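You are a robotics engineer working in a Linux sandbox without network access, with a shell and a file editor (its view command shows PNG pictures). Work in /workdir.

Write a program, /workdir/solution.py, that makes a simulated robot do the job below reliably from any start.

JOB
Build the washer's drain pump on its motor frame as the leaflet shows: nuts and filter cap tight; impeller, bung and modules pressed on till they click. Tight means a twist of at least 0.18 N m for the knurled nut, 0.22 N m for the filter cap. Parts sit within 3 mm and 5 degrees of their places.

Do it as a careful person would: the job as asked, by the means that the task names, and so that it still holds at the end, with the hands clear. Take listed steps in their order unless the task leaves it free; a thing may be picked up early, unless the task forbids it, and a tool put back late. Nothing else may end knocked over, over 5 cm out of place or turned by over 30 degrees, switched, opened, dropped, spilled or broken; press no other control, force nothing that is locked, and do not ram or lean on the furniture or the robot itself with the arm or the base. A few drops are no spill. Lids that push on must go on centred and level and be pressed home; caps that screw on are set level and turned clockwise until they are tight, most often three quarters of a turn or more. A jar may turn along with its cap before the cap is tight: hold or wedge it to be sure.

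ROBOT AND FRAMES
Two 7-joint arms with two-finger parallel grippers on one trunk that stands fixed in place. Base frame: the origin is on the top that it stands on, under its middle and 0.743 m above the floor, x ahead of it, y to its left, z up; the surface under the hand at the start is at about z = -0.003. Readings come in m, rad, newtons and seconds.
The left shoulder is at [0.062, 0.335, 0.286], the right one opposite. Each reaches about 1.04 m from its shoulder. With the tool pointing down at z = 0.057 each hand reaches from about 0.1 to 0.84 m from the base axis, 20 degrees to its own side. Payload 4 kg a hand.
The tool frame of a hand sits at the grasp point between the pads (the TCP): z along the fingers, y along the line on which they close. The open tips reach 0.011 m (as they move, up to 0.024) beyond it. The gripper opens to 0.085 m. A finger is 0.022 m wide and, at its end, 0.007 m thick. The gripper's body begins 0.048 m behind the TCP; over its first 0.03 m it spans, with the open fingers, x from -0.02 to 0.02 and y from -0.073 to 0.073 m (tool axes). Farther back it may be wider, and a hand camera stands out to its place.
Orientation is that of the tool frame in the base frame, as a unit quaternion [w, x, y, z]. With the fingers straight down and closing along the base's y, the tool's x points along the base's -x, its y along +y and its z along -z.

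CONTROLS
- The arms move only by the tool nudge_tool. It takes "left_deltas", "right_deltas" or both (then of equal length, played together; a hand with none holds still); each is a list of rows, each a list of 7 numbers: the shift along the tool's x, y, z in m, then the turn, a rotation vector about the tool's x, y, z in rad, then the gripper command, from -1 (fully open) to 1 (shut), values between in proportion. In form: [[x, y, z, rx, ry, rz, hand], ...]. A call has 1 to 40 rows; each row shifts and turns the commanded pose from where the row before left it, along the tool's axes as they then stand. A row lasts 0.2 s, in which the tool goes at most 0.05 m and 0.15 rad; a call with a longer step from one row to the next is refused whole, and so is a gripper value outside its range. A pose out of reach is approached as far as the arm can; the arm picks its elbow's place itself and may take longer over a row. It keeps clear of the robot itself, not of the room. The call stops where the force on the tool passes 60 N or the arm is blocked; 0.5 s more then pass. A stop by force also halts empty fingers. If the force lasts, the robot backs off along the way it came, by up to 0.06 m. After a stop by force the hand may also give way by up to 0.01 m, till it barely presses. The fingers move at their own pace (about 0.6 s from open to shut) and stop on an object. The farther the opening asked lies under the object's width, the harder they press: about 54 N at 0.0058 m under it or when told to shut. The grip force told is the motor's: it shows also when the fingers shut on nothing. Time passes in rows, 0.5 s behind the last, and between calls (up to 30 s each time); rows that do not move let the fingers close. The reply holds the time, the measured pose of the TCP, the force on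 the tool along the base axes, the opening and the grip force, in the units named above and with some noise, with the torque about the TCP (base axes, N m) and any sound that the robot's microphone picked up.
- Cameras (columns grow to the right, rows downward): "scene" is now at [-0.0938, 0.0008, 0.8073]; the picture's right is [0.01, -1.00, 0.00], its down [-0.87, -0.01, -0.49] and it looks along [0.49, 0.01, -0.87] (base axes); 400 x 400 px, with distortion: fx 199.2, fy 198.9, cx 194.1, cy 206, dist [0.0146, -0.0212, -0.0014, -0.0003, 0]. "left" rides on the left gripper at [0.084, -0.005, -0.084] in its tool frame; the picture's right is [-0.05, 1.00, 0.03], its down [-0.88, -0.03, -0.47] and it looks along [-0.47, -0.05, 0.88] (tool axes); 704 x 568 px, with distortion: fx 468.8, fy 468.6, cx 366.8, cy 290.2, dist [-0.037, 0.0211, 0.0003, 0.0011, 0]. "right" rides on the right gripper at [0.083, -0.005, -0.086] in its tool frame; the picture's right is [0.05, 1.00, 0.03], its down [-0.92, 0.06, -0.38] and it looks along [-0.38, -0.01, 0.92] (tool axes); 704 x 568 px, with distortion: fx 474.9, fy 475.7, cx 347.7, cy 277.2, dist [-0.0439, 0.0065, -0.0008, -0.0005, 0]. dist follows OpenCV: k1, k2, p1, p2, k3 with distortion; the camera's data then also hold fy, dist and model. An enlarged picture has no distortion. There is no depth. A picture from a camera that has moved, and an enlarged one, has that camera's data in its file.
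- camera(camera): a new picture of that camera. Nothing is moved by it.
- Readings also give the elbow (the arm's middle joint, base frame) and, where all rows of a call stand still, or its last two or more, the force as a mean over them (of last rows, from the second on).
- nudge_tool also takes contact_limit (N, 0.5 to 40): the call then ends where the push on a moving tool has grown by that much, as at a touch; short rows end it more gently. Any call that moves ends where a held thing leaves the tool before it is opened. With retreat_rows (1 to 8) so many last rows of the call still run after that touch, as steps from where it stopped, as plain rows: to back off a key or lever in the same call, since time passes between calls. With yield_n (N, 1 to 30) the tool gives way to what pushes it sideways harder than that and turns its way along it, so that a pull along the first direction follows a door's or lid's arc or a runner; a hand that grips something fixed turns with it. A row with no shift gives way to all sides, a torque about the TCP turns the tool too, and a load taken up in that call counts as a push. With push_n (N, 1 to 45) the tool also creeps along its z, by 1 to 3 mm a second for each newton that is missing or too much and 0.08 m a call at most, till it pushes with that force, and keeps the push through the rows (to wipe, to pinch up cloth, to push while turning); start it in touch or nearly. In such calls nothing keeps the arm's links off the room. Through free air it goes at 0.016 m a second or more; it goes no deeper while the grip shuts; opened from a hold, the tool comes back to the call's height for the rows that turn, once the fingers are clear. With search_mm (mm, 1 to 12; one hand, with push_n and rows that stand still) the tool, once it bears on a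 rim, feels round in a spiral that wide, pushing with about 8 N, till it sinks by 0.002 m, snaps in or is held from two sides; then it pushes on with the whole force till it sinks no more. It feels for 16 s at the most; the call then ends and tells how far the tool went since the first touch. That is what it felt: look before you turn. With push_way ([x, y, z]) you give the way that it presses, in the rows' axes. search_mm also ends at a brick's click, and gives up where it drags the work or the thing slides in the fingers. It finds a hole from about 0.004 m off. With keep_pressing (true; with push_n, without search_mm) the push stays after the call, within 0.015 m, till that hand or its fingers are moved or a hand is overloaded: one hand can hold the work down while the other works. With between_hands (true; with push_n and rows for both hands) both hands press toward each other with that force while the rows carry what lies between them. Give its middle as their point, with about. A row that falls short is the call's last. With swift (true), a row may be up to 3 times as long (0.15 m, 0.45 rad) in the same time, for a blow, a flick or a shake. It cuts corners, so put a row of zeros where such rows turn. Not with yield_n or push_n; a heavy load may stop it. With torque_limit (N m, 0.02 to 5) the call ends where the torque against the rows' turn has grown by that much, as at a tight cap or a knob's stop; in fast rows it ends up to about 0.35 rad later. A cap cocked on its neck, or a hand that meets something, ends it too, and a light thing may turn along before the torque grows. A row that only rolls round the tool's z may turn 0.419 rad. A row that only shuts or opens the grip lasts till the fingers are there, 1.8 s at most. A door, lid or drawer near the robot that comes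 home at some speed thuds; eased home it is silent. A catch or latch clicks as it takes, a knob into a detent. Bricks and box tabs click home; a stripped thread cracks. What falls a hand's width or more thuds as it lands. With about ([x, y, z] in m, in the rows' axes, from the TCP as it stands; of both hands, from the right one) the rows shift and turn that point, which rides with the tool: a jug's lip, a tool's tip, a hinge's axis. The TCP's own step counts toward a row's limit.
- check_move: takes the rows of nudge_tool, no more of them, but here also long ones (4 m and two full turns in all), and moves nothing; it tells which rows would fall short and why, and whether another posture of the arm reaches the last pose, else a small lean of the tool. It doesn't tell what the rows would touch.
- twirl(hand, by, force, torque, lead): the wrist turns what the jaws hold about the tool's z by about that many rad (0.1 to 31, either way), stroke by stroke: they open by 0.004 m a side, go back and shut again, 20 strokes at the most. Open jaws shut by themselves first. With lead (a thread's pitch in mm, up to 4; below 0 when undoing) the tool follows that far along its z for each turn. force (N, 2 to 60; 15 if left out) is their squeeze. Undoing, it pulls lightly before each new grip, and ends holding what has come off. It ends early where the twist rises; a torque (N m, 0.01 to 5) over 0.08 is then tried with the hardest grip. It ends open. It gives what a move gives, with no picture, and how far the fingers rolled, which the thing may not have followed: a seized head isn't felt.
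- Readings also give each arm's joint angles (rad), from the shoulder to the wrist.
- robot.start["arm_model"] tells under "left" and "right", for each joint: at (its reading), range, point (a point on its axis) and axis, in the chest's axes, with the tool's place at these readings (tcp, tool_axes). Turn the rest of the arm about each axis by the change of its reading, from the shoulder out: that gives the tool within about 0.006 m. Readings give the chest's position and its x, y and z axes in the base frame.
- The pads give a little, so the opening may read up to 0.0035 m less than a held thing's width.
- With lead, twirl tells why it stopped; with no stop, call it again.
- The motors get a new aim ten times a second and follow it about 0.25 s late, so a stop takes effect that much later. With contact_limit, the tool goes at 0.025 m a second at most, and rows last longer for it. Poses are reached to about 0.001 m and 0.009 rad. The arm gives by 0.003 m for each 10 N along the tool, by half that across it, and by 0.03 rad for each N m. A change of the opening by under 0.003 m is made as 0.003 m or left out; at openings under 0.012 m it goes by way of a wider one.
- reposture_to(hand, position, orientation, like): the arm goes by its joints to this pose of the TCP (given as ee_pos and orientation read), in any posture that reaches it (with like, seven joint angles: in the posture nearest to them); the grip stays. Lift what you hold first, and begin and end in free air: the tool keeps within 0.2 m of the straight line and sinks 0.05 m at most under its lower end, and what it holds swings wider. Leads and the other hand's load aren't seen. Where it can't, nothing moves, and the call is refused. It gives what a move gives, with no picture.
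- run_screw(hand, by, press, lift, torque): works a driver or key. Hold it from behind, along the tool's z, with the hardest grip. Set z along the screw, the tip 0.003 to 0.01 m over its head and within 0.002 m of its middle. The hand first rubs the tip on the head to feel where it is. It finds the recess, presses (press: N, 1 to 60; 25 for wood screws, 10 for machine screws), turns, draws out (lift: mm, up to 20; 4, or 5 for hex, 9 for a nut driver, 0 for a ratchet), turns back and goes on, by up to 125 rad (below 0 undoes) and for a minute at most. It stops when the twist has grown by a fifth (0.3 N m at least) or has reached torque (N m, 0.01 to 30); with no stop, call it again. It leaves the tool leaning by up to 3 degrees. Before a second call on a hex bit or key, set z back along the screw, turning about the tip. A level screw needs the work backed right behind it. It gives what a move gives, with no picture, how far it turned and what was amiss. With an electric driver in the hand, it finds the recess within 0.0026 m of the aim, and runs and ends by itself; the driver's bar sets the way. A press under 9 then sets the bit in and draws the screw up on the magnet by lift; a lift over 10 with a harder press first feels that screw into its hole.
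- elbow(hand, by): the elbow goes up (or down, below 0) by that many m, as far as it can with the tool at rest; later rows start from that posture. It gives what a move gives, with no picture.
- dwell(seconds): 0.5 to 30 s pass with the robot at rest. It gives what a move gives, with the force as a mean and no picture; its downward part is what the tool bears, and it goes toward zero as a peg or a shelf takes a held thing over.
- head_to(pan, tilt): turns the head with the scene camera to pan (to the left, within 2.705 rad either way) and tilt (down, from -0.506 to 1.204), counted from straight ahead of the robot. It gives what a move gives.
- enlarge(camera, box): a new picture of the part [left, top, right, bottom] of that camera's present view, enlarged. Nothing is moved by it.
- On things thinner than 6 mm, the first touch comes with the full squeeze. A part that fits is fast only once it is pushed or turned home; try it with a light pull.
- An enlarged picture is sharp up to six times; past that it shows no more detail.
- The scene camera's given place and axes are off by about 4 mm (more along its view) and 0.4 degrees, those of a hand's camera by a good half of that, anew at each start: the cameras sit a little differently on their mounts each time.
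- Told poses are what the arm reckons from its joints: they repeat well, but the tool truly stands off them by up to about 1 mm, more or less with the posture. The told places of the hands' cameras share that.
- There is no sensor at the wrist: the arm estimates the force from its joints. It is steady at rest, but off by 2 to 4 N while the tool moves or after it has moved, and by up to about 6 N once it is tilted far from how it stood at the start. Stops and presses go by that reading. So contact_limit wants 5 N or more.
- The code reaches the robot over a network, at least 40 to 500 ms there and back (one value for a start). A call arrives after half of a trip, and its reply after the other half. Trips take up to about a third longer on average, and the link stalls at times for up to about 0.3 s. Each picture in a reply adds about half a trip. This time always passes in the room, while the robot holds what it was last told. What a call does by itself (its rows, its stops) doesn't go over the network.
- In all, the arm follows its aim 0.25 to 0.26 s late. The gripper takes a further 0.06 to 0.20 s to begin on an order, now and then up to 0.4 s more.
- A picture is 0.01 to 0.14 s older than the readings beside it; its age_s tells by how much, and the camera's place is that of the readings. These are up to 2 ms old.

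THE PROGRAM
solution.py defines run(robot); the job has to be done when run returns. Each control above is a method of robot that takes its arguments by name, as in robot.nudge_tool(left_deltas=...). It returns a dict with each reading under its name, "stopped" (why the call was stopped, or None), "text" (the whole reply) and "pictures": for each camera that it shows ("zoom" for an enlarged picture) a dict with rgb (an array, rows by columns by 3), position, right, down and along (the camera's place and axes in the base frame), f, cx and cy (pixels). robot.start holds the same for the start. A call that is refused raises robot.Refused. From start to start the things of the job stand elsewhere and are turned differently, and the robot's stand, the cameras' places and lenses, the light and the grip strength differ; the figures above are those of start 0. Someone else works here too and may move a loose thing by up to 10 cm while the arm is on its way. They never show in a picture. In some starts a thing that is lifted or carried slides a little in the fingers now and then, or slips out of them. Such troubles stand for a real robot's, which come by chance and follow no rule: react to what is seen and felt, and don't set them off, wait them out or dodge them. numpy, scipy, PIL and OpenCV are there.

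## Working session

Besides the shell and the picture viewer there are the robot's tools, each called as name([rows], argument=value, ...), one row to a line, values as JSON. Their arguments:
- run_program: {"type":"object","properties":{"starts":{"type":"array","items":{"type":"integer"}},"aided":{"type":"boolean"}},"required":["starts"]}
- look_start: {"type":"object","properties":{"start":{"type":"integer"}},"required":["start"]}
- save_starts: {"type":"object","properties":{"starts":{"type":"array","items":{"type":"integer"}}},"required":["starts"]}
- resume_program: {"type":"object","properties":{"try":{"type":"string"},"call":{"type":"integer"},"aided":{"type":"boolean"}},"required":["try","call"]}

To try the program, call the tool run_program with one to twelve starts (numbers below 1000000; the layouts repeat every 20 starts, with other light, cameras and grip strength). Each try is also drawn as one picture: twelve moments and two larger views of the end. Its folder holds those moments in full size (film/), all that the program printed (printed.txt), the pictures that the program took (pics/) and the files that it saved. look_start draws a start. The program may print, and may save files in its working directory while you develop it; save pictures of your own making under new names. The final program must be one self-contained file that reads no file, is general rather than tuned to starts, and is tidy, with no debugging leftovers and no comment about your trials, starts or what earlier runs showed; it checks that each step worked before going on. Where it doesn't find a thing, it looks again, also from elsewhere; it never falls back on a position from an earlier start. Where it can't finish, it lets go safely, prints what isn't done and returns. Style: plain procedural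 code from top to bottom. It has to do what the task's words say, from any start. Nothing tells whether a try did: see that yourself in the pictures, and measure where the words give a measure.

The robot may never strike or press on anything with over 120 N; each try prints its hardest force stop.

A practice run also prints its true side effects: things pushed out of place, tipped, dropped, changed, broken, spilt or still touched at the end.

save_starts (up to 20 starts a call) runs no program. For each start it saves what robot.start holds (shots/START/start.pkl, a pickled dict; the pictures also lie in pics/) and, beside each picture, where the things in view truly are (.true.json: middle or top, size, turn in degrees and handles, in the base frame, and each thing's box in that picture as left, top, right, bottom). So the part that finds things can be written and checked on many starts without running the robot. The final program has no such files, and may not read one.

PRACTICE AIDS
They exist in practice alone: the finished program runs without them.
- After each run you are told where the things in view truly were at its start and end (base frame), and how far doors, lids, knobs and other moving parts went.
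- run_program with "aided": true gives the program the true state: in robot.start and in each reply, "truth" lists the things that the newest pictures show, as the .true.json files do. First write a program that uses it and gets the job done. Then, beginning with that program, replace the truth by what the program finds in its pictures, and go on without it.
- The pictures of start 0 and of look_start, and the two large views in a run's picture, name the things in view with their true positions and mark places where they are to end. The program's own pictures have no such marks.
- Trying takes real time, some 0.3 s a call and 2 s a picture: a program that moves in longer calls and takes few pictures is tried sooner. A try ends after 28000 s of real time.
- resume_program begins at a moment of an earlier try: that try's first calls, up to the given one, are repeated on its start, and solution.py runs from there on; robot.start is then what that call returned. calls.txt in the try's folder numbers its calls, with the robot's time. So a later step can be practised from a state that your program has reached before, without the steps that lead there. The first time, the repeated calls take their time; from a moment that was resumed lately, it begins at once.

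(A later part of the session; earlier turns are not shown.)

View /workdir/tmp/a.png

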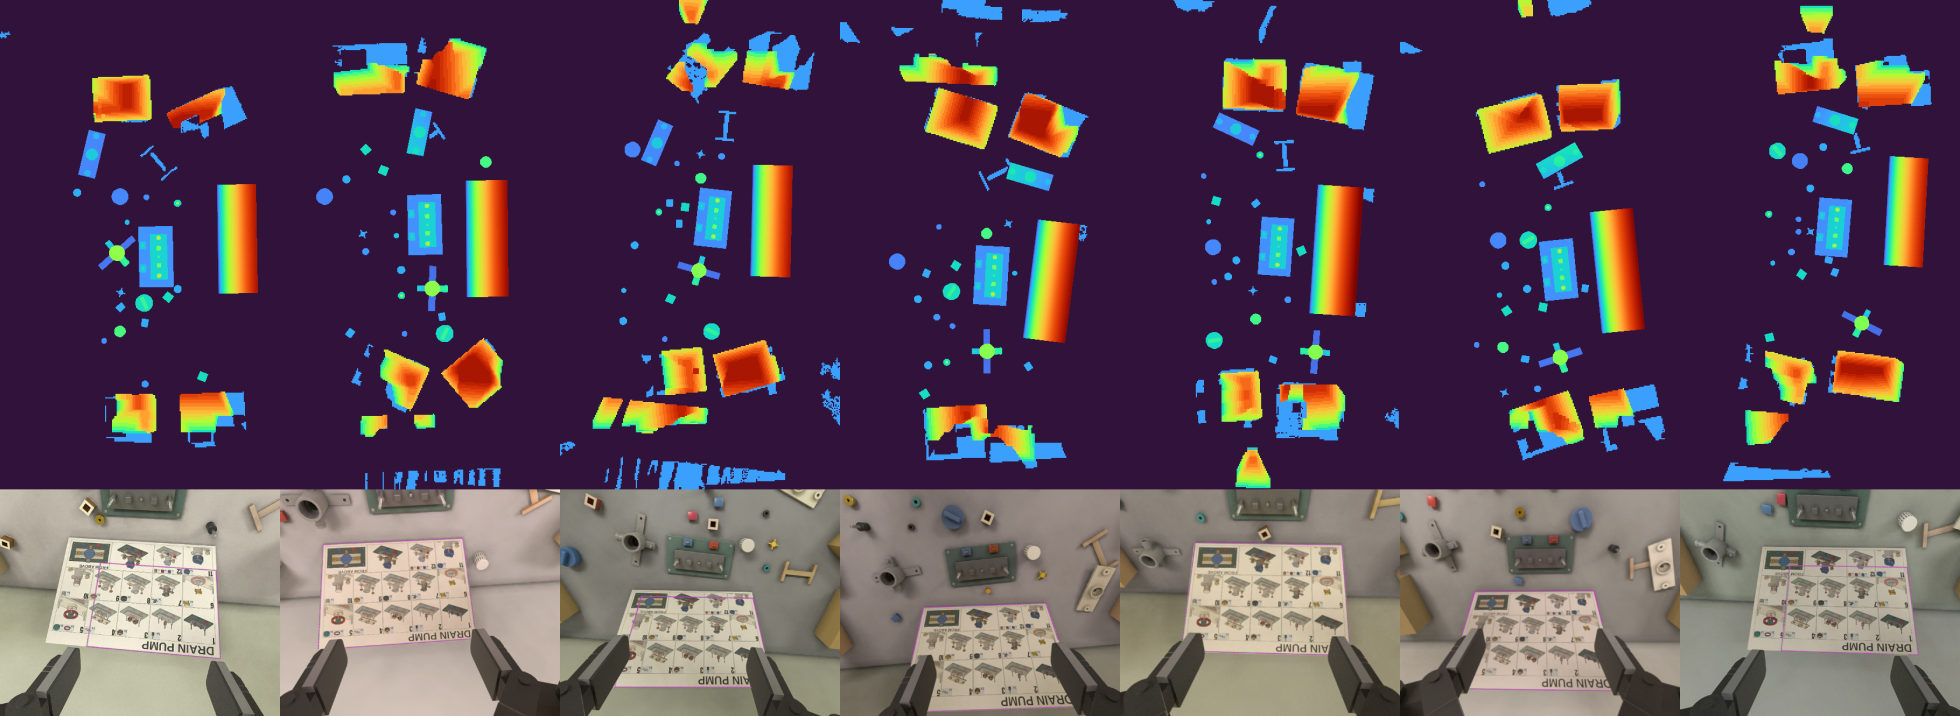

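```bash
cd /workdir && ls && wc -l src/*.py dev/*.py && cat src/10_geom.py src/20_parts.py src/25_hand.py
```

```text
dev
pics
runs
shots
solution.py
src
start0
tmp
  158 src/10_geom.py
   75 src/20_parts.py
   25 src/25_hand.py
  113 src/30_fit.py
  195 src/35_find.py
   43 src/37_map.py
  132 src/40_motion.py
   57 src/50_look.py
  116 src/60_survey.py
   88 dev/base0.py
   36 dev/cal.py
   26 dev/col0.py
   89 dev/dims.py
   28 dev/dims2.py
   16 dev/e1.py
   23 dev/e2.py
   36 dev/e3.py
   41 dev/e4.py
   20 dev/e5.py
   21 dev/e6.py
   23 dev/e7.py
   20 dev/hand.py
   36 dev/lib.py
   15 dev/mont.py
    8 dev/t1.py
    8 dev/t2.py
   12 dev/t3.py
    8 dev/t4.py
   13 dev/t5.py
   21 dev/t6.py
   10 dev/t7.py
   43 dev/tri.py
    8 dev/truth.py
   22 dev/wrap.py
 1585 total
import cv2
import numpy as np
from scipy import ndimage
from scipy.optimize import least_squares
from scipy.spatial.transform import Rotation

MM = 0.001
X, Y, Z = np.eye(3)
HANDS = ("left", "right")


# ---------------------------------------------------------------- poses (4 x 4 matrices)

def turn(vector):
    return cv2.Rodrigues(np.asarray(vector, float))[0]


def turn_vector(matrix):
    return Rotation.from_matrix(matrix[:3, :3]).as_rotvec()


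def pose(place=(0, 0, 0), axes=np.eye(3)):
    result = np.eye(4)
    result[:3, :3], result[:3, 3] = axes, place
    return result


def spin(vector):
    return pose(axes=turn(vector))


def inverse(a):
    return pose(-a[:3, :3].T @ a[:3, 3], a[:3, :3].T)


def apply(a, points):
    return points @ a[:3, :3].T + a[:3, 3]


def raised(a, height):
    return pose(height * Z) @ a


def yaw_of(a):
    return np.arctan2(a[1, 0], a[0, 0])


def wrap(angle, period=2 * np.pi):
    return (angle + period / 2) % period - period / 2


def length(vectors):
    return np.linalg.norm(vectors, axis=-1)


def unit(vectors):
    return vectors / (length(vectors)[..., None] + 1e-12)


def gap(a, b):
    """Distance and angle between two poses."""
    return length(a[:3, 3] - b[:3, 3]), length(turn_vector(inverse(a) @ b))


# ---------------------------------------------------------------- shapes
# A shape is a list of convex solids. Each has corner points, bounding planes, the planes of
# its bore (if any) and rims: closed runs of points that show as edges from one side.

def circle(radius, height, count=40):
    angles = np.arange(count) * 2 * np.pi / count
    return np.c_[radius * np.cos(angles), radius * np.sin(angles), np.full(count, float(height))]


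def oblong(half_x, half_y, height):
    return np.array([[half_x, half_y, height], [-half_x, half_y, height],
                     [-half_x, -half_y, height], [half_x, -half_y, height]], float)


def walls(outline):
    normals = unit(np.cross(np.roll(outline, -1, 0) - outline, Z))
    return np.c_[normals, -(normals * outline).sum(1)]


def solid(points, outline, low, high, bore, rims, at):
    planes = np.vstack([walls(outline), [0, 0, 1, -high], [0, 0, -1, low]])
    body = dict(points=np.vstack(points), planes=planes, rims=rims,
                bore=np.zeros((0, 4)) if bore is None else walls(bore))
    return placed([body], pose((*at, 0)))


def disc(radius, low, high, bevel=0.0, bore=0.0, at=(0, 0)):
    points = [circle(radius - bevel, low), circle(radius, low + bevel),
              circle(radius, high - bevel), circle(radius - bevel, high)]
    rims = []
    for height, side in ((high, 1), (low, -1)):
        rings = {(radius, bevel), (radius - bevel, 0.0)} | ({(bore, 0.9), (bore + 0.9, 0.0)} if bore else set())
        rims += [(circle(size, height - side * sunk), side * Z) for size, sunk in sorted(rings)]
    return solid(points, circle(radius - bevel / 2, 0, 20), low, high,
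                 circle(1.02 * bore + 0.9, 0, 20) if bore else None, rims, at)


def block(size_x, size_y, low, high, rounding=0.0, hole=(0, 0), at=(0, 0)):
    half_x, half_y = size_x / 2 - rounding, size_y / 2 - rounding
    core = np.vstack([oblong(half_x, half_y, low + rounding), oblong(half_x, half_y, high - rounding)])
    ball = np.vstack([circle(np.cos(a), np.sin(a), 12) for a in np.radians(range(-90, 91, 30))])
    points = (core[:, None] + rounding * ball).reshape(-1, 3) if rounding else core
    edge = 0.7 * rounding
    rims = []
    for height, side in ((high, 1), (low, -1)):
        if rounding < 0.7:
            rims.append((oblong(half_x + edge, half_y + edge, height - side * (rounding - edge)), side * Z))
        if hole[0]:
            rims.append((oblong(hole[0] / 2, hole[1] / 2, height), side * Z))
    return solid([points], oblong(half_x + edge, half_y + edge, 0), low + rounding - edge,
                 high - rounding + edge, oblong(hole[0] / 2, hole[1] / 2, 0) if hole[0] else None, rims, at)


def placed(shape, a, scale=1.0):
    def moved(planes):
        normals = planes[:, :3] @ a[:3, :3].T
        return np.c_[normals, scale * planes[:, 3] - normals @ a[:3, 3]]
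    return [dict(body, points=apply(a, scale * body["points"]), planes=moved(body["planes"]),
                 bore=moved(body["bore"]),
                 rims=[(apply(a, scale * rim), a[:3, :3] @ side) for rim, side in body["rims"]])
            for body in shape]


def pair(shape):
    """The shape and its mirror image across the plane x = 0."""
    return shape + placed(shape, pose(axes=np.diag([-1, 1, 1])))


def corners(shape):
    return np.vstack([body["points"] for body in shape])


def hidden(points, eye, shape, owner=None):
    """Which points the solids hide from the eye; owner names a solid that a point ignores."""
    result = np.zeros(len(points), bool)
    rays = unit(eye - points)
    for index, body in enumerate(shape):
        middle = body["points"].mean(0)
        reach = length(body["points"] - middle).max()
        near = ~result & (length(np.cross(middle - points, rays)) < reach)
        near = np.flatnonzero(near if owner is None else near & (owner != index))
        normals, offsets = body["planes"][:, :3], body["planes"][:, 3] + 0.08 * MM
        slope = rays[near] @ normals.T + 1e-12
        crossing = -(points[near] @ normals.T + offsets) / slope
        enters = np.where(slope < 0, crossing, 0).max(1, initial=0)
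        leaves = np.where(slope > 0, crossing, 9).min(1, initial=9)
        blocked = leaves > enters
        if len(body["bore"]):
            ends = points[near] + np.array([enters, leaves])[..., None] * rays[near]
            blocked &= (ends @ body["bore"][:, :3].T + body["bore"][:, 3]).max((0, 2), initial=0) > 0.08 * MM
        result[near] = blocked
    return result


# ---------------------------------------------------------------- the kit
# Sizes are in mm at scale 1. Each part stands on z = 0 the way up that it is fitted. The
# frame's x runs to the right along its length, its y to the back, away from the sockets.

def ring(radius, bore, height):
    return disc(radius, 0, height, 0.5, bore)


SHAPES = {
    "frame": (block(209.2, 117.4, 0, 10, 1, at=(0, -9.1)) + block(156, 58, 10, 24, 0.5) + disc(3, 23, 42, 0.9)
              + pair(disc(3.7, 10, 11.3, at=(95, 40)) + disc(3.7, 10, 11.3, at=(95, -58.1))
                     + block(13, 13, 22, 54, 1.2, at=(29.7, 0)) + disc(7, 24, 56, at=(66, 0))
                     + disc(3, 55, 101.5, 0.8, at=(66, 0)) + block(26, 20, 10, 20, 1, at=(40, -55))
                     + block(9.3, 3.5, 19, 30, 0.7, at=(40, -55)))),
    "leaflet": placed(block(424, 304, -4, 0, at=(0, 152)), pose(2 * Z, turn(np.radians(61) * X))),
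    "rotor": disc(11.5, 0, 29, 1) + disc(4, 28, 55, 0.5) + disc(3, 54, 64, 0.9),
    "coil": (block(28.2, 28.2, 0, 1.8, 0.3, (16.3, 16.3)) + block(27.1, 27.1, 1.8, 26.2, 0.3, (16.3, 16.3))
             + block(28.2, 28.2, 26.2, 28, 0.3, (16.3, 16.3))),
    "plate": block(158, 58, 0, 8, 0.3) + disc(19.4, 7, 21, 0.5, 16.6) + pair(disc(10, 7, 16, 0.5, 3.5, at=(66, 0))),
    "gasket": ring(28, 20, 8),
    "seal": ring(11, 4.3, 11),
    "impeller": disc(7.5, 0, 14, 1) + block(31, 3, 0.6, 12.6, 0.7) + block(3, 31, 0.6, 12.6, 0.7),
    "housing": (ring(26, 19.9, 62) + block(156, 22, 0, 6, 0.3) + pair(disc(3.9, 5.9, 6.1, at=(66, 0)))
                + block(18, 30, 1.5, 19.4, 1, at=(0, -37.5)) + disc(4, 18, 29.5, 0.8, at=(0, -45))
                + placed(disc(11, 22, 53.5, 0.5) + disc(12, 46, 49), pose(30 * Z, turn(-np.pi / 2 * X)))),
    "buffer": ring(9, 3.5, 9),
    "nut": disc(13, 4.5, 15, 0.5, 3.4) + disc(7, 0, 5, 0.5, 3.4),
    "filter": disc(18.8, 0, 45, 1),
    "cap": disc(29.5, 0, 28, 1) + block(43.3, 12, 27, 42, 2),
    "capacitor": block(22, 15, 0, 26, 1.9),
    "cut-out": block(22, 15, 0, 26, 1.9),
    "bung": disc(8, 0, 18, 1),
}

# Ranges of hue (degrees), colour strength and brightness, all taken against the bench top.
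ANY = (-999, 999)
PAINTS = {
    "red": ((5, 42), (0.33, 9), ANY),
    "copper": ((25, 62), (0.3, 9), (-9, -0.1)),
    "orange": ((46, 72), (0.45, 9), ANY),
    "yellow": ((70, 96), (0.3, 9), ANY),
    "brass": ((60, 94), (0.3, 9), ANY),
    "green": ((140, 220), (0.1, 0.5), (-9, -0.2)),
    "teal": ((188, 222), (0.28, 9), ANY),
    "blue": ((226, 262), (0.25, 9), ANY),
    "card": ((30, 95), (0.2, 9), ANY),
    "wood": ((15, 95), (0.11, 0.7), (-0.14, 9)),
    "cream": ((40, 130), (0.09, 0.35), (0, 9)),
    "white": (ANY, (-9, 0.3), (0.14, 9)),
    "black": (ANY, (-9, 0.17), (-9, -0.42)),
}

# Per kind: its paints, how far its edges count without them, the width and height of the patch
# that it makes from above, the share of a turn after which it looks the same (0 if it is round),
# and which of its own directions may point down when it lies on the bench.
KINDS = {
    "frame": dict(paints="green", plain=0.6, patch=(190, 10), period=1, downs=[-Z]),
    "cap": dict(paints="blue", plain=0, patch=(58, 22), period=1 / 2, downs=[-Z, X, Y]),
    "gasket": dict(paints="red", plain=0, patch=(80, 5), period=0, downs=[-Z]),
    "capacitor": dict(paints="blue", plain=0, patch=(23, 10), period=1 / 2, downs=[Y, X, -Z]),
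    "cut-out": dict(paints="red", plain=0, patch=(23, 10), period=1 / 2, downs=[Y, X, -Z]),
    "seal": dict(paints="teal", plain=0, patch=(22, 7), period=0, downs=[-Z, Y]),
    "bung": dict(paints="orange", plain=0.1, patch=(16, 12), period=0, downs=[-Z, Y]),
    "impeller": dict(paints="yellow", plain=0.2, patch=(22, 10), period=1 / 4, downs=[-Z, Z]),
    "nut": dict(paints="brass", plain=0.2, patch=(26, 12), period=0, downs=[-Z, Z, Y]),
    "coil": dict(paints="copper cream white", plain=0.4, patch=(30, 20), period=1 / 4, downs=[-Z, Y]),
    "plate": dict(paints="cream white", plain=0.7, patch=(100, 12), period=1 / 2, downs=[-Z]),
    "filter": dict(paints="white", plain=0.8, patch=(38, 36), period=0, downs=[-Z, Y]),
    "rotor": dict(paints="black", plain=0.2, patch=(23, 18), period=0, downs=[-Z, Y]),
    "buffer": dict(paints="black", plain=0.2, patch=(18, 6), period=0, downs=[-Z, Y]),
    "housing": dict(paints="black", plain=1.1, patch=(44, 50), period=1, downs=[-Z]),
}
PAIRS = ("coil", "buffer", "nut")


def tip_reach(opening):
    """How far the finger tips stand beyond the TCP at this opening."""
    return np.sqrt(0.0575 ** 2 - (opening / 2 - 0.0057) ** 2) - 0.033


def finger_shape(opening):
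    """Both fingers with their links, in the tool's frame."""
    tip, pad = tip_reach(opening) / MM, opening / 2 / MM
    knuckle, root = np.array([0, pad + 25.5, tip - 51]), np.array([0, 53 + 0.25 * pad, -66 - 0.5 * pad])
    along = unit(knuckle - root)
    finger = (block(22, 7.5, tip - 38, tip, at=(0, pad + 3.75))
              + block(15, 8, tip - 40, tip - 6, at=(0, pad + 10))
              + block(31, 17, -62, tip - 36, at=(0, pad + 7.5))
              + placed(block(30, 16, -8, length(knuckle - root) + 8),
                       pose(root, np.array([X, np.cross(along, X), along]).T)))
    return placed(finger + placed(finger, spin(np.pi * Z)), np.eye(4), MM)


def wrist_shape(mount):
    """The gripper's body, the wrist and what rides on them, in the tool's frame."""
    body = (block(42, 100, -100, -58) + disc(44, -330, -98) + block(24, 40, -126, -86, at=(-45, 0))
            + block(50, 100, -165, -125, at=(55, 0)) + block(50, 12, -130, -100, at=(60, 0)))
    return placed(body, np.eye(4), MM) + placed(block(28, 28, -32, -2), mount, MM)
```

```bash
cd /workdir && cat src/30_fit.py src/35_find.py src/37_map.py
```

```text
# ---------------------------------------------------------------- fitting shapes to pictures
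# A view holds an undistorted picture, its lens (f, centre) and the camera's pose (eye).

def tones(rgb):
    """Log brightness and two log colour ratios; shade changes only the first of them."""
    red, green, blue = np.moveaxis(np.log(np.asarray(rgb, np.float32) + 20), -1, 0)
    return np.stack([(red + green + blue) / 3, red - green, (red + green) / 2 - blue], -1)


def project(view, points):
    local = apply(inverse(view["eye"]), points)
    return view["centre"] + view["f"] * local[..., :2] / np.maximum(local[..., 2:], 0.01)


def on_level(view, pixels, height):
    """Where the rays through these pixels meet a level plane."""
    flat = (np.asarray(pixels, float) - view["centre"]) / view["f"]
    rays = flat @ view["eye"][:3, :2].T + view["eye"][:3, 2]
    return view["eye"][:3, 3] + rays * (height - view["eye"][2, 3]) / np.minimum(rays[..., 2:], -0.05)


def in_picture(view, pixels, margin=2):
    return ((pixels >= margin) & (pixels < np.array(view["rgb"].shape[1::-1]) - 1 - margin)).all(-1)


def sample(image, pixels):
    return cv2.remap(image, np.asarray(pixels, np.float32), None, cv2.INTER_LINEAR,
                     borderMode=cv2.BORDER_REPLICATE)


def edges_of(view, shape, covers, spacing):
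    """Visible points along a shape's edges, their normals in the picture, and which lie on outlines."""
    eye = view["eye"][:3, 3]
    points, normals, owner = [], [], []
    for index, body in enumerate(shape):
        hull = cv2.convexHull(project(view, body["points"]).astype(np.float32), returnPoints=False)
        runs = [(body["points"][hull[:, 0]], index)]
        runs += [(rim, -1) for rim, side in body["rims"] if side @ unit(eye - rim.mean(0)) > 0.2]
        for run_points, whose in runs:
            closed = np.vstack([run_points, run_points[:1]])
            steps = np.diff(project(view, closed), axis=0)
            way = np.r_[0, np.cumsum(length(steps))]
            count = int(np.clip(way[-1] * length(closed[0] - eye) / view["f"] / spacing, 8, 400))
            stops = np.interp((np.arange(count) + 0.5) / count * way[-1], way, np.arange(len(way)))
            first = np.minimum(stops.astype(int), len(steps) - 1)
            points.append(closed[first] + (stops - first)[:, None] * (closed[first + 1] - closed[first]))
            normals.append(unit(steps[first][:, ::-1] * [1, -1]))
            owner.append(np.full(count, whose))
    points, normals, owner = np.vstack(points), np.vstack(normals), np.concatenate(owner)
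    seen = in_picture(view, project(view, points))
    seen[seen] = ~hidden(points[seen], eye, shape + covers + view["fingers"], owner[seen])
    return points[seen], normals[seen], owner[seen] >= 0


def nearest_edges(view, pixels, normals, reach):
    """Offsets along the normals to the likeliest edges in the picture, and their strengths (0 to 1)."""
    stride = max(1.0, reach / 6)
    offsets = np.arange(-int(2 * reach / stride) - 3, int(2 * reach / stride) + 4) * stride
    line = pixels[:, None] + offsets[:, None] * normals[:, None]
    sideways = (normals[:, ::-1] * [1, -1])[:, None] * stride
    profile = np.mean([sample(view["tones"], line + k * sideways) for k in (-2.4, -1.2, 0, 1.2, 2.4)], 0)
    slope = length((profile[:, 2:] - profile[:, :-2]) * [1, 1.3, 1.3])
    before, middle, after = slope[:, :-2], slope[:, 1:-1], slope[:, 2:]
    strength = middle ** 2 / (middle ** 2 + 0.05 ** 2)
    merit = strength * middle ** 0.3 * np.exp(-0.5 * (offsets[2:-2] / reach) ** 2)
    merit *= (middle >= before) & (middle > after)
    best = np.arange(len(pixels)), merit.argmax(1)
    shift = 0.5 * (after - before)[best] / np.maximum((2 * middle - before - after)[best], 1e-6)
    return offsets[2:-2][best[1]] + stride * np.clip(shift, -0.5, 0.5), strength[best] * (merit[best] > 0)


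def fit(views, shape, start, play, covers=(), reach=2 * MM, axes=np.eye(3)):
    """Refine a shape's pose on the edges in the views. play gives how far it may be off: shifts
    along and turns about the given axes. Returns the pose and the share of its outline that was met."""
    result = start.copy()
    middle = (corners(shape).min(0) + corners(shape).max(0)) / 2
    spacing = max(0.6 * MM, length(corners(shape) - middle).max() / 55)
    play = np.maximum(play, 1e-7)
    both = np.kron(np.eye(2), axes)
    reaches = [r for r in reach * 0.7 ** np.arange(12) if r > 0.2 * MM] + [0.18 * MM] * 2
    support = 0.0
    for reach in reaches:
        centre = apply(result, middle)
        rows = []
        for view in views:
            points, normals, outline = edges_of(view, placed(shape, result), list(covers), spacing)
            if len(points) < 8:
                continue
            local = apply(inverse(view["eye"]), points)
            pixel = local[:, 2] / view["f"]
            width = max(reach / pixel.mean(), 1.0)
            offset, strength = nearest_edges(view, project(view, points), normals, width)
            way = np.c_[normals, -(normals * local[:, :2]).sum(1) / local[:, 2]] @ view["eye"][:3, :3].T
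            rows.append(np.c_[np.c_[way, np.cross(points - centre, way)] @ both, offset * pixel,
                              width * pixel, strength, outline])
        if not rows:
            return start, 0.0
        rows = np.vstack(rows)
        slopes, (offset, width, strength, outline) = rows[:, :6], rows[:, 6:].T
        drift = np.r_[centre - apply(start, middle), turn_vector(result @ inverse(start))] @ both
        step = np.zeros(6)
        for tolerance in (1.5, 0.8, 0.5, 0.5):
            agree = strength / (1 + ((offset - slopes @ step) / (tolerance * width)) ** 2) ** 2
            weights = agree * (0.5 + 0.5 * outline) * spacing / (3 * MM) / (0.05 * MM + 0.25 * width) ** 2
            step = np.linalg.solve(slopes.T @ (weights[:, None] * slopes) + np.diag(play ** -2.0),
                                   slopes.T @ (weights * offset) - drift / play ** 2)
        met = np.abs(offset - slopes @ step) < np.maximum(width, 0.3 * MM)
        support = (strength * met * outline).sum() / max(outline.sum(), 8)
        step = both @ step
        result = pose(centre + step[:3], turn(step[3:])) @ pose(-centre) @ result
    return result, support


# ---------------------------------------------------------------- finding things on the bench

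CORNER = np.array([-0.06, -0.84])
world = dict(level=0.0, scale=0.96, cartons=np.zeros((420, 240), np.float32))


def shape_of(kind, a=np.eye(4)):
    return placed(SHAPES[kind], a, world["scale"] * MM)


def grid(xs, ys):
    return np.stack(np.meshgrid(xs, ys), -1)


def against_bench(view):
    """Hue, colour strength and brightness of each pixel, taken against the bench top round it."""
    height, width = view["rgb"].shape[:2]
    small = view["tones"][4::8, 4::8]
    spots = on_level(view, grid(range(4, width, 8), range(4, height, 8)), world["level"])
    inside = 0.02 + ((np.abs(spots[..., 0] - 0.35) < 0.33) & (np.abs(spots[..., 1]) < 0.5))
    inside = inside * (small[..., 0] > np.percentile(small[..., 0], 70) - 0.7)
    tint = np.array([0.03, 0.1])
    for spread in (0.15, 0.1, 0.07, 0.05, 0.04):
        weights = inside * np.exp(-0.5 * (length(small[..., 1:] - tint) / spread) ** 2) + 1e-9
        tint = np.average(small[..., 1:].reshape(-1, 2), 0, weights.ravel())
    light = np.median(small[..., 0][weights > 0.3 * weights.max()])
    blur = min(0.07 * view["f"] / 8 / np.median(length(spots - view["eye"][:3, 3])), 40)
    for _ in range(3):
        share = weights * np.exp(-0.5 * ((small[..., 0] - light) / 0.2) ** 2) + 1e-9
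        light = cv2.GaussianBlur(share * small[..., 0], (0, 0), blur) / cv2.GaussianBlur(share, (0, 0), blur)
    colour = view["tones"][..., 1:] - np.float32(tint)
    return np.dstack([np.degrees(np.arctan2(colour[..., 1], colour[..., 0])) % 360, length(colour),
                      view["tones"][..., 0] - cv2.resize(np.float32(light), (width, height))])


def painted(view, paints):
    """How well each pixel agrees with one of these paints (0 to 1)."""
    if "colours" not in view:
        view["colours"] = against_bench(view)
        detail = length(view["tones"] - cv2.GaussianBlur(view["tones"], (0, 0), 1.5))
        view["detail"] = np.uint8(255 * np.clip(cv2.blur(detail, (5, 5)) / 0.02 - 0.4, 0, 1))
    if paints not in view:
        ranges = np.float32([PAINTS[name] for name in paints.split()])
        inside = [(np.minimum(view["colours"] - low, high - view["colours"]) / np.float32([10, 0.1, 0.16])).min(-1)
                  for low, high in ranges.transpose(0, 2, 1)]
        view[paints] = np.uint8(255 * np.clip(0.5 + np.max(inside, 0), 0, 1))
    return view[paints] / np.float32(255)


def covered(view, pixels, shape, distance=2.0):
    """Which pixels show the shape within that distance of the camera."""
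    eye = view["eye"][:3, 3]
    rays = unit((pixels - view["centre"]) / view["f"] @ view["eye"][:3, :2].T + view["eye"][:3, 2])
    return hidden(eye + distance * rays, eye, shape)


def distinct(found, distance, angle):
    """The (pose, score) entries, best first, without those that lie near a better one."""
    kept = []
    for where, score in sorted(found, key=lambda entry: -entry[1])[:30]:
        if not any(np.less(gap(where, better), (distance, angle)).all() for better, _ in kept):
            kept.append((where, score))
    return kept


def match(view, shape, poses, spread, paints, covers):
    """The poses, each shifted on the bench by up to spread to where its edges fit best; best first."""
    size = length(np.ptp(corners(shape), axis=0))
    middle = apply(poses[0], corners(shape).mean(0))
    pixel = length(middle - view["eye"][:3, 3]) / view["f"]
    step = max(1.0, min(size / 30, 0.001 + size / 80) / pixel)
    slack = int(spread / pixel / step) + 1
    half = int(1.1 * size / pixel / step) + slack
    origin = project(view, middle) - half * step
    window = origin + step * grid(range(2 * half + 1), range(2 * half + 1))
    patch = sample(cv2.blur(view["tones"], (int(step) | 1,) * 2), window) * np.float32([1, 1.3, 1.3])
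    slope_y, slope_x = np.gradient(patch, axis=(0, 1))
    field = ((slope_x + 1j * slope_y) ** 2).sum(-1)
    field *= 1 / (np.abs(field) + 0.3 * ndimage.maximum_filter(np.abs(field), 5) + 0.025 ** 2)
    if paints:
        field *= 0.4 + 0.6 * ndimage.maximum_filter(sample(painted(view, paints), window), 5)
    shifts = grid(range(-slack, slack + 1), range(-slack, slack + 1)).reshape(-1, 2)
    found = []
    for guess in poses:
        points, normals, outline = edges_of(view, placed(shape, guess), covers, 2 * pixel * step)
        cells = np.clip(np.int32((project(view, points) - origin) / step + 0.5), slack, 2 * half - slack)
        weights = (0.3 + 0.7 * outline) * (normals[:, 0] - 1j * normals[:, 1]) ** 2
        scores = (field.ravel()[(shifts[:, None] + cells) @ [1, 2 * half + 1]] @ weights).real
        place = on_level(view, project(view, middle) + step * shifts[scores.argmax()], middle[2])
        found.append((pose(place - middle) @ guess, scores.max() / (np.abs(weights).sum() + 8)))
    return distinct(found, 9, 0.4)


def paint_share(view, shape, paints, covers):
    """How much better the paints fill the shape's outline than its surroundings, and how much of it shows."""
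    outline = project(view, corners(shape))
    low, high = outline.min(0) - 0.15 * np.ptp(outline, axis=0), outline.max(0) + 0.15 * np.ptp(outline, axis=0)
    pixels = grid(*np.linspace(low, high, 28).T).reshape(-1, 2)
    inside = covered(view, pixels, shape)
    seen = in_picture(view, pixels) & ~covered(view, pixels, covers + view["fingers"],
                                               length(corners(shape).mean(0) - view["eye"][:3, 3]))
    values = sample(painted(view, paints), pixels[None])[0]
    shares = [(values * part).sum() / (part.sum() + 3) for part in (seen & inside, seen & ~inside)]
    return shares[0] - 0.7 * shares[1], (seen & inside).sum() / (inside.sum() + 1)


def resting(kind, place, down, yaw):
    """The pose of a part that lies on the bench with this direction of its own down, its middle over the place."""
    axis = np.cross(down, -Z) if abs(down[2]) < 0.99 else X
    axes = turn(yaw * Z) @ turn(unit(axis) * np.arccos(-unit(down)[2]))
    points = corners(shape_of(kind))
    middle = axes @ (points[:, 2].max() / 2 * Z)
    return pose([*(place - middle)[:2], world["level"] - (points @ axes[2]).min()], axes)


def stances(kind, place, downs):
    """Poses in which a part may lie at the place."""
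    step = np.clip(0.016 / np.ptp(corners(shape_of(kind))), 0.1, 0.27)
    return [resting(kind, place, down, yaw) for down in downs
            for yaw in np.arange(0, 2 * np.pi * (KINDS[kind]["period"] if abs(down[2]) > 0.99 else 1) + 0.01, step)]


def locate(view, kind, poses, spread, covers=()):
    """The pose near one of the given ones at which the view shows the part best, and a score (0 to 1)."""
    shape, paints, plain, covers = shape_of(kind), KINDS[kind]["paints"], KINDS[kind]["plain"], list(covers)
    size = length(np.ptp(corners(shape), axis=0))
    lift, tilt = (6 * MM, 0.1) if kind == "plate" else (0.3 * MM, 0.003)
    best = poses[0], 0.0
    for guess, _ in match(view, shape, poses, spread, plain < 0.5 and paints, covers)[:2]:
        found, support = fit([view], shape, guess, [5 * MM, 5 * MM, lift, tilt, tilt, 0.15], covers, MM + size / 50)
        share, seen = paint_share(view, placed(shape, found), paints, covers)
        score = support * np.clip(plain + 1.7 * share, 0, 1) * min(1, 2 * seen)
        if score > best[1]:
            best = found, score
    return best


def silhouette(view, shape, margin):
    """Which pixels lie within the outlines of the shape's solids or that many pixels off them."""
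    mask = np.zeros(view["rgb"].shape[:2], np.uint8)
    for body in shape:
        cv2.fillConvexPoly(mask, cv2.convexHull(np.int32(project(view, body["points"]))), 1)
    return cv2.dilate(mask, np.ones((2 * margin + 1,) * 2)) > 0


def seen_from_above(views, paints, height, covers):
    """Spots of a level 4 mm grid over the bench, and the paint that each view shows there (NaN if it does not)."""
    spots = CORNER + 4 * MM * (grid(range(240), range(420)) + 0.25)
    spots = np.dstack([spots, np.full(spots.shape[:2], world["level"] + height)])
    layers = []
    for view in views:
        image = np.where(silhouette(view, covers, 3) | silhouette(view, view["fingers"], 10),
                         np.float32(np.nan), painted(view, paints))
        pixels = project(view, spots)
        layers.append(np.where(in_picture(view, pixels), sample(image, pixels), np.nan))
    return spots, np.array(layers)


def likely_places(views, kind, covers, count):
    """Places where the views show a patch of the part's paint and size; likeliest first."""
    width, height = KINDS[kind]["patch"]
    paint = 0
    for paints, weight in ((KINDS[kind]["paints"], 1), ("detail", KINDS[kind]["plain"] ** 2)):
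        spots, layers = seen_from_above(views, paints, height * MM, covers)
        paint += weight * np.nansum(layers, 0) / (np.isfinite(layers).sum(0) + 0.5)
    paint *= world["cartons"] < 0.04
    merit = ndimage.gaussian_filter(paint, width / 12) - ndimage.gaussian_filter(paint, width / 4)
    peaks = (merit == ndimage.maximum_filter(merit, width // 4 | 1)) & (merit > 0.03)
    peaks &= (np.abs(spots[..., 0] - 0.41) < 0.41) & (np.abs(spots[..., 1]) < 0.66)
    return spots[peaks][np.argsort(-merit[peaks])[:count]]


def clarity(view, place, covers):
    """How well a view shows what lies round a place."""
    points = place + circle(0.025, 0, 8)
    seen = in_picture(view, project(view, points)) & ~hidden(points, view["eye"][:3, 3], covers + view["fingers"])
    return seen.mean() ** 2 * view["f"] / length(place - view["eye"][:3, 3])


def search(views, kind, downs, covers, count):
    """Up to count poses at which the views agree on such a part, with their scores; best first."""
    found = []
    for place in likely_places(views, kind, covers, 12):
        if sum(score > 0.7 for _, score in distinct(found, 0.012, 9)) >= count:
            break
        best = sorted(views, key=lambda view: -clarity(view, place, covers))[:3]
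        spread = 0.006 + min(0.25 * np.ptp(corners(shape_of(kind))), 0.03)
        sightings = [locate(view, kind, stances(kind, place, downs), spread, covers) for view in best[:2]]
        where, score = max(sightings, key=lambda entry: entry[1])
        if score > 0.3:
            scores = sorted(locate(view, kind, [where], 3 * MM, covers)[1] for view in best)
            found.append((where, (scores[-1] + scores[-min(2, len(scores))]) / 2))
    return distinct(found, 0.012, 9)


# ---------------------------------------------------------------- what is in the way
# The bench is mapped as heights over its top, on a grid of 2 mm.

CELL = 2 * MM


def carton_heights(views, covers):
    """Heights of the cartons: they stand as high as all views show card, or labels within card."""
    for view in views:
        card = cv2.morphologyEx(np.uint8(painted(view, "card") > 0.5), cv2.MORPH_OPEN, np.ones((3, 3)))
        regions, _ = ndimage.label(~(cv2.dilate(card, np.ones((5, 5))) > 0) & ~silhouette(view, view["fingers"], 8))
        view["carton"] = cv2.erode(np.uint8(255 * ((np.bincount(regions.ravel()) < 28000)[regions] | (regions == 0))),
                                   np.ones((5, 5)))
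    standing, heights = True, np.float32(0)
    for height in np.arange(0.003, 0.23, 0.015):
        _, layers = seen_from_above(views, "carton", height, covers)
        standing = standing & ~(layers < 0.5).any(0) & ((layers > 0.5).sum(0) > 1)
        heights = heights + np.float32(0.015) * standing
    heights = cv2.morphologyEx(heights, cv2.MORPH_CLOSE, np.ones((5, 5)))
    cores = cv2.morphologyEx(np.uint8(heights > 0.04), cv2.MORPH_OPEN, np.ones((9, 9)))
    return cv2.dilate(heights, np.ones((5, 5))) * (heights > 0) * cv2.dilate(cores, np.ones((9, 9)))


def wood_heights(views, covers):
    """Heights of the flat wooden things on the bench."""
    _, layers = seen_from_above(views, "wood", 0.011, covers)
    regions, _ = ndimage.label(np.nansum(layers, 0) > 0.5 * (np.isfinite(layers).sum(0) + 0.5))
    return np.float32(0.012) * ((np.bincount(regions.ravel()) > 12)[regions] & (regions > 0))


def height_map(shape):
    """The heights of cartons and wood with the solids of a shape added."""
    heights = cv2.resize(world["cartons"], None, fx=2, fy=2, interpolation=cv2.INTER_NEAREST)
    for body in shape:
        outline = cv2.convexHull(np.int32((body["points"][:, :2] - CORNER) / CELL + 0.5))
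        cells = cv2.findNonZero(cv2.fillConvexPoly(np.zeros(heights.shape, np.uint8), outline, 1))
        if cells is not None:
            (columns, rows), roof = cells[:, 0].T, body["planes"][body["planes"][:, 2] > 0.1]
            tops = (-((CORNER + CELL * cells[:, 0]) @ roof[:, :2].T + roof[:, 3]) / roof[:, 2]).min(1)
            heights[rows, columns] = np.maximum(heights[rows, columns], tops - world["level"])
    return heights
```

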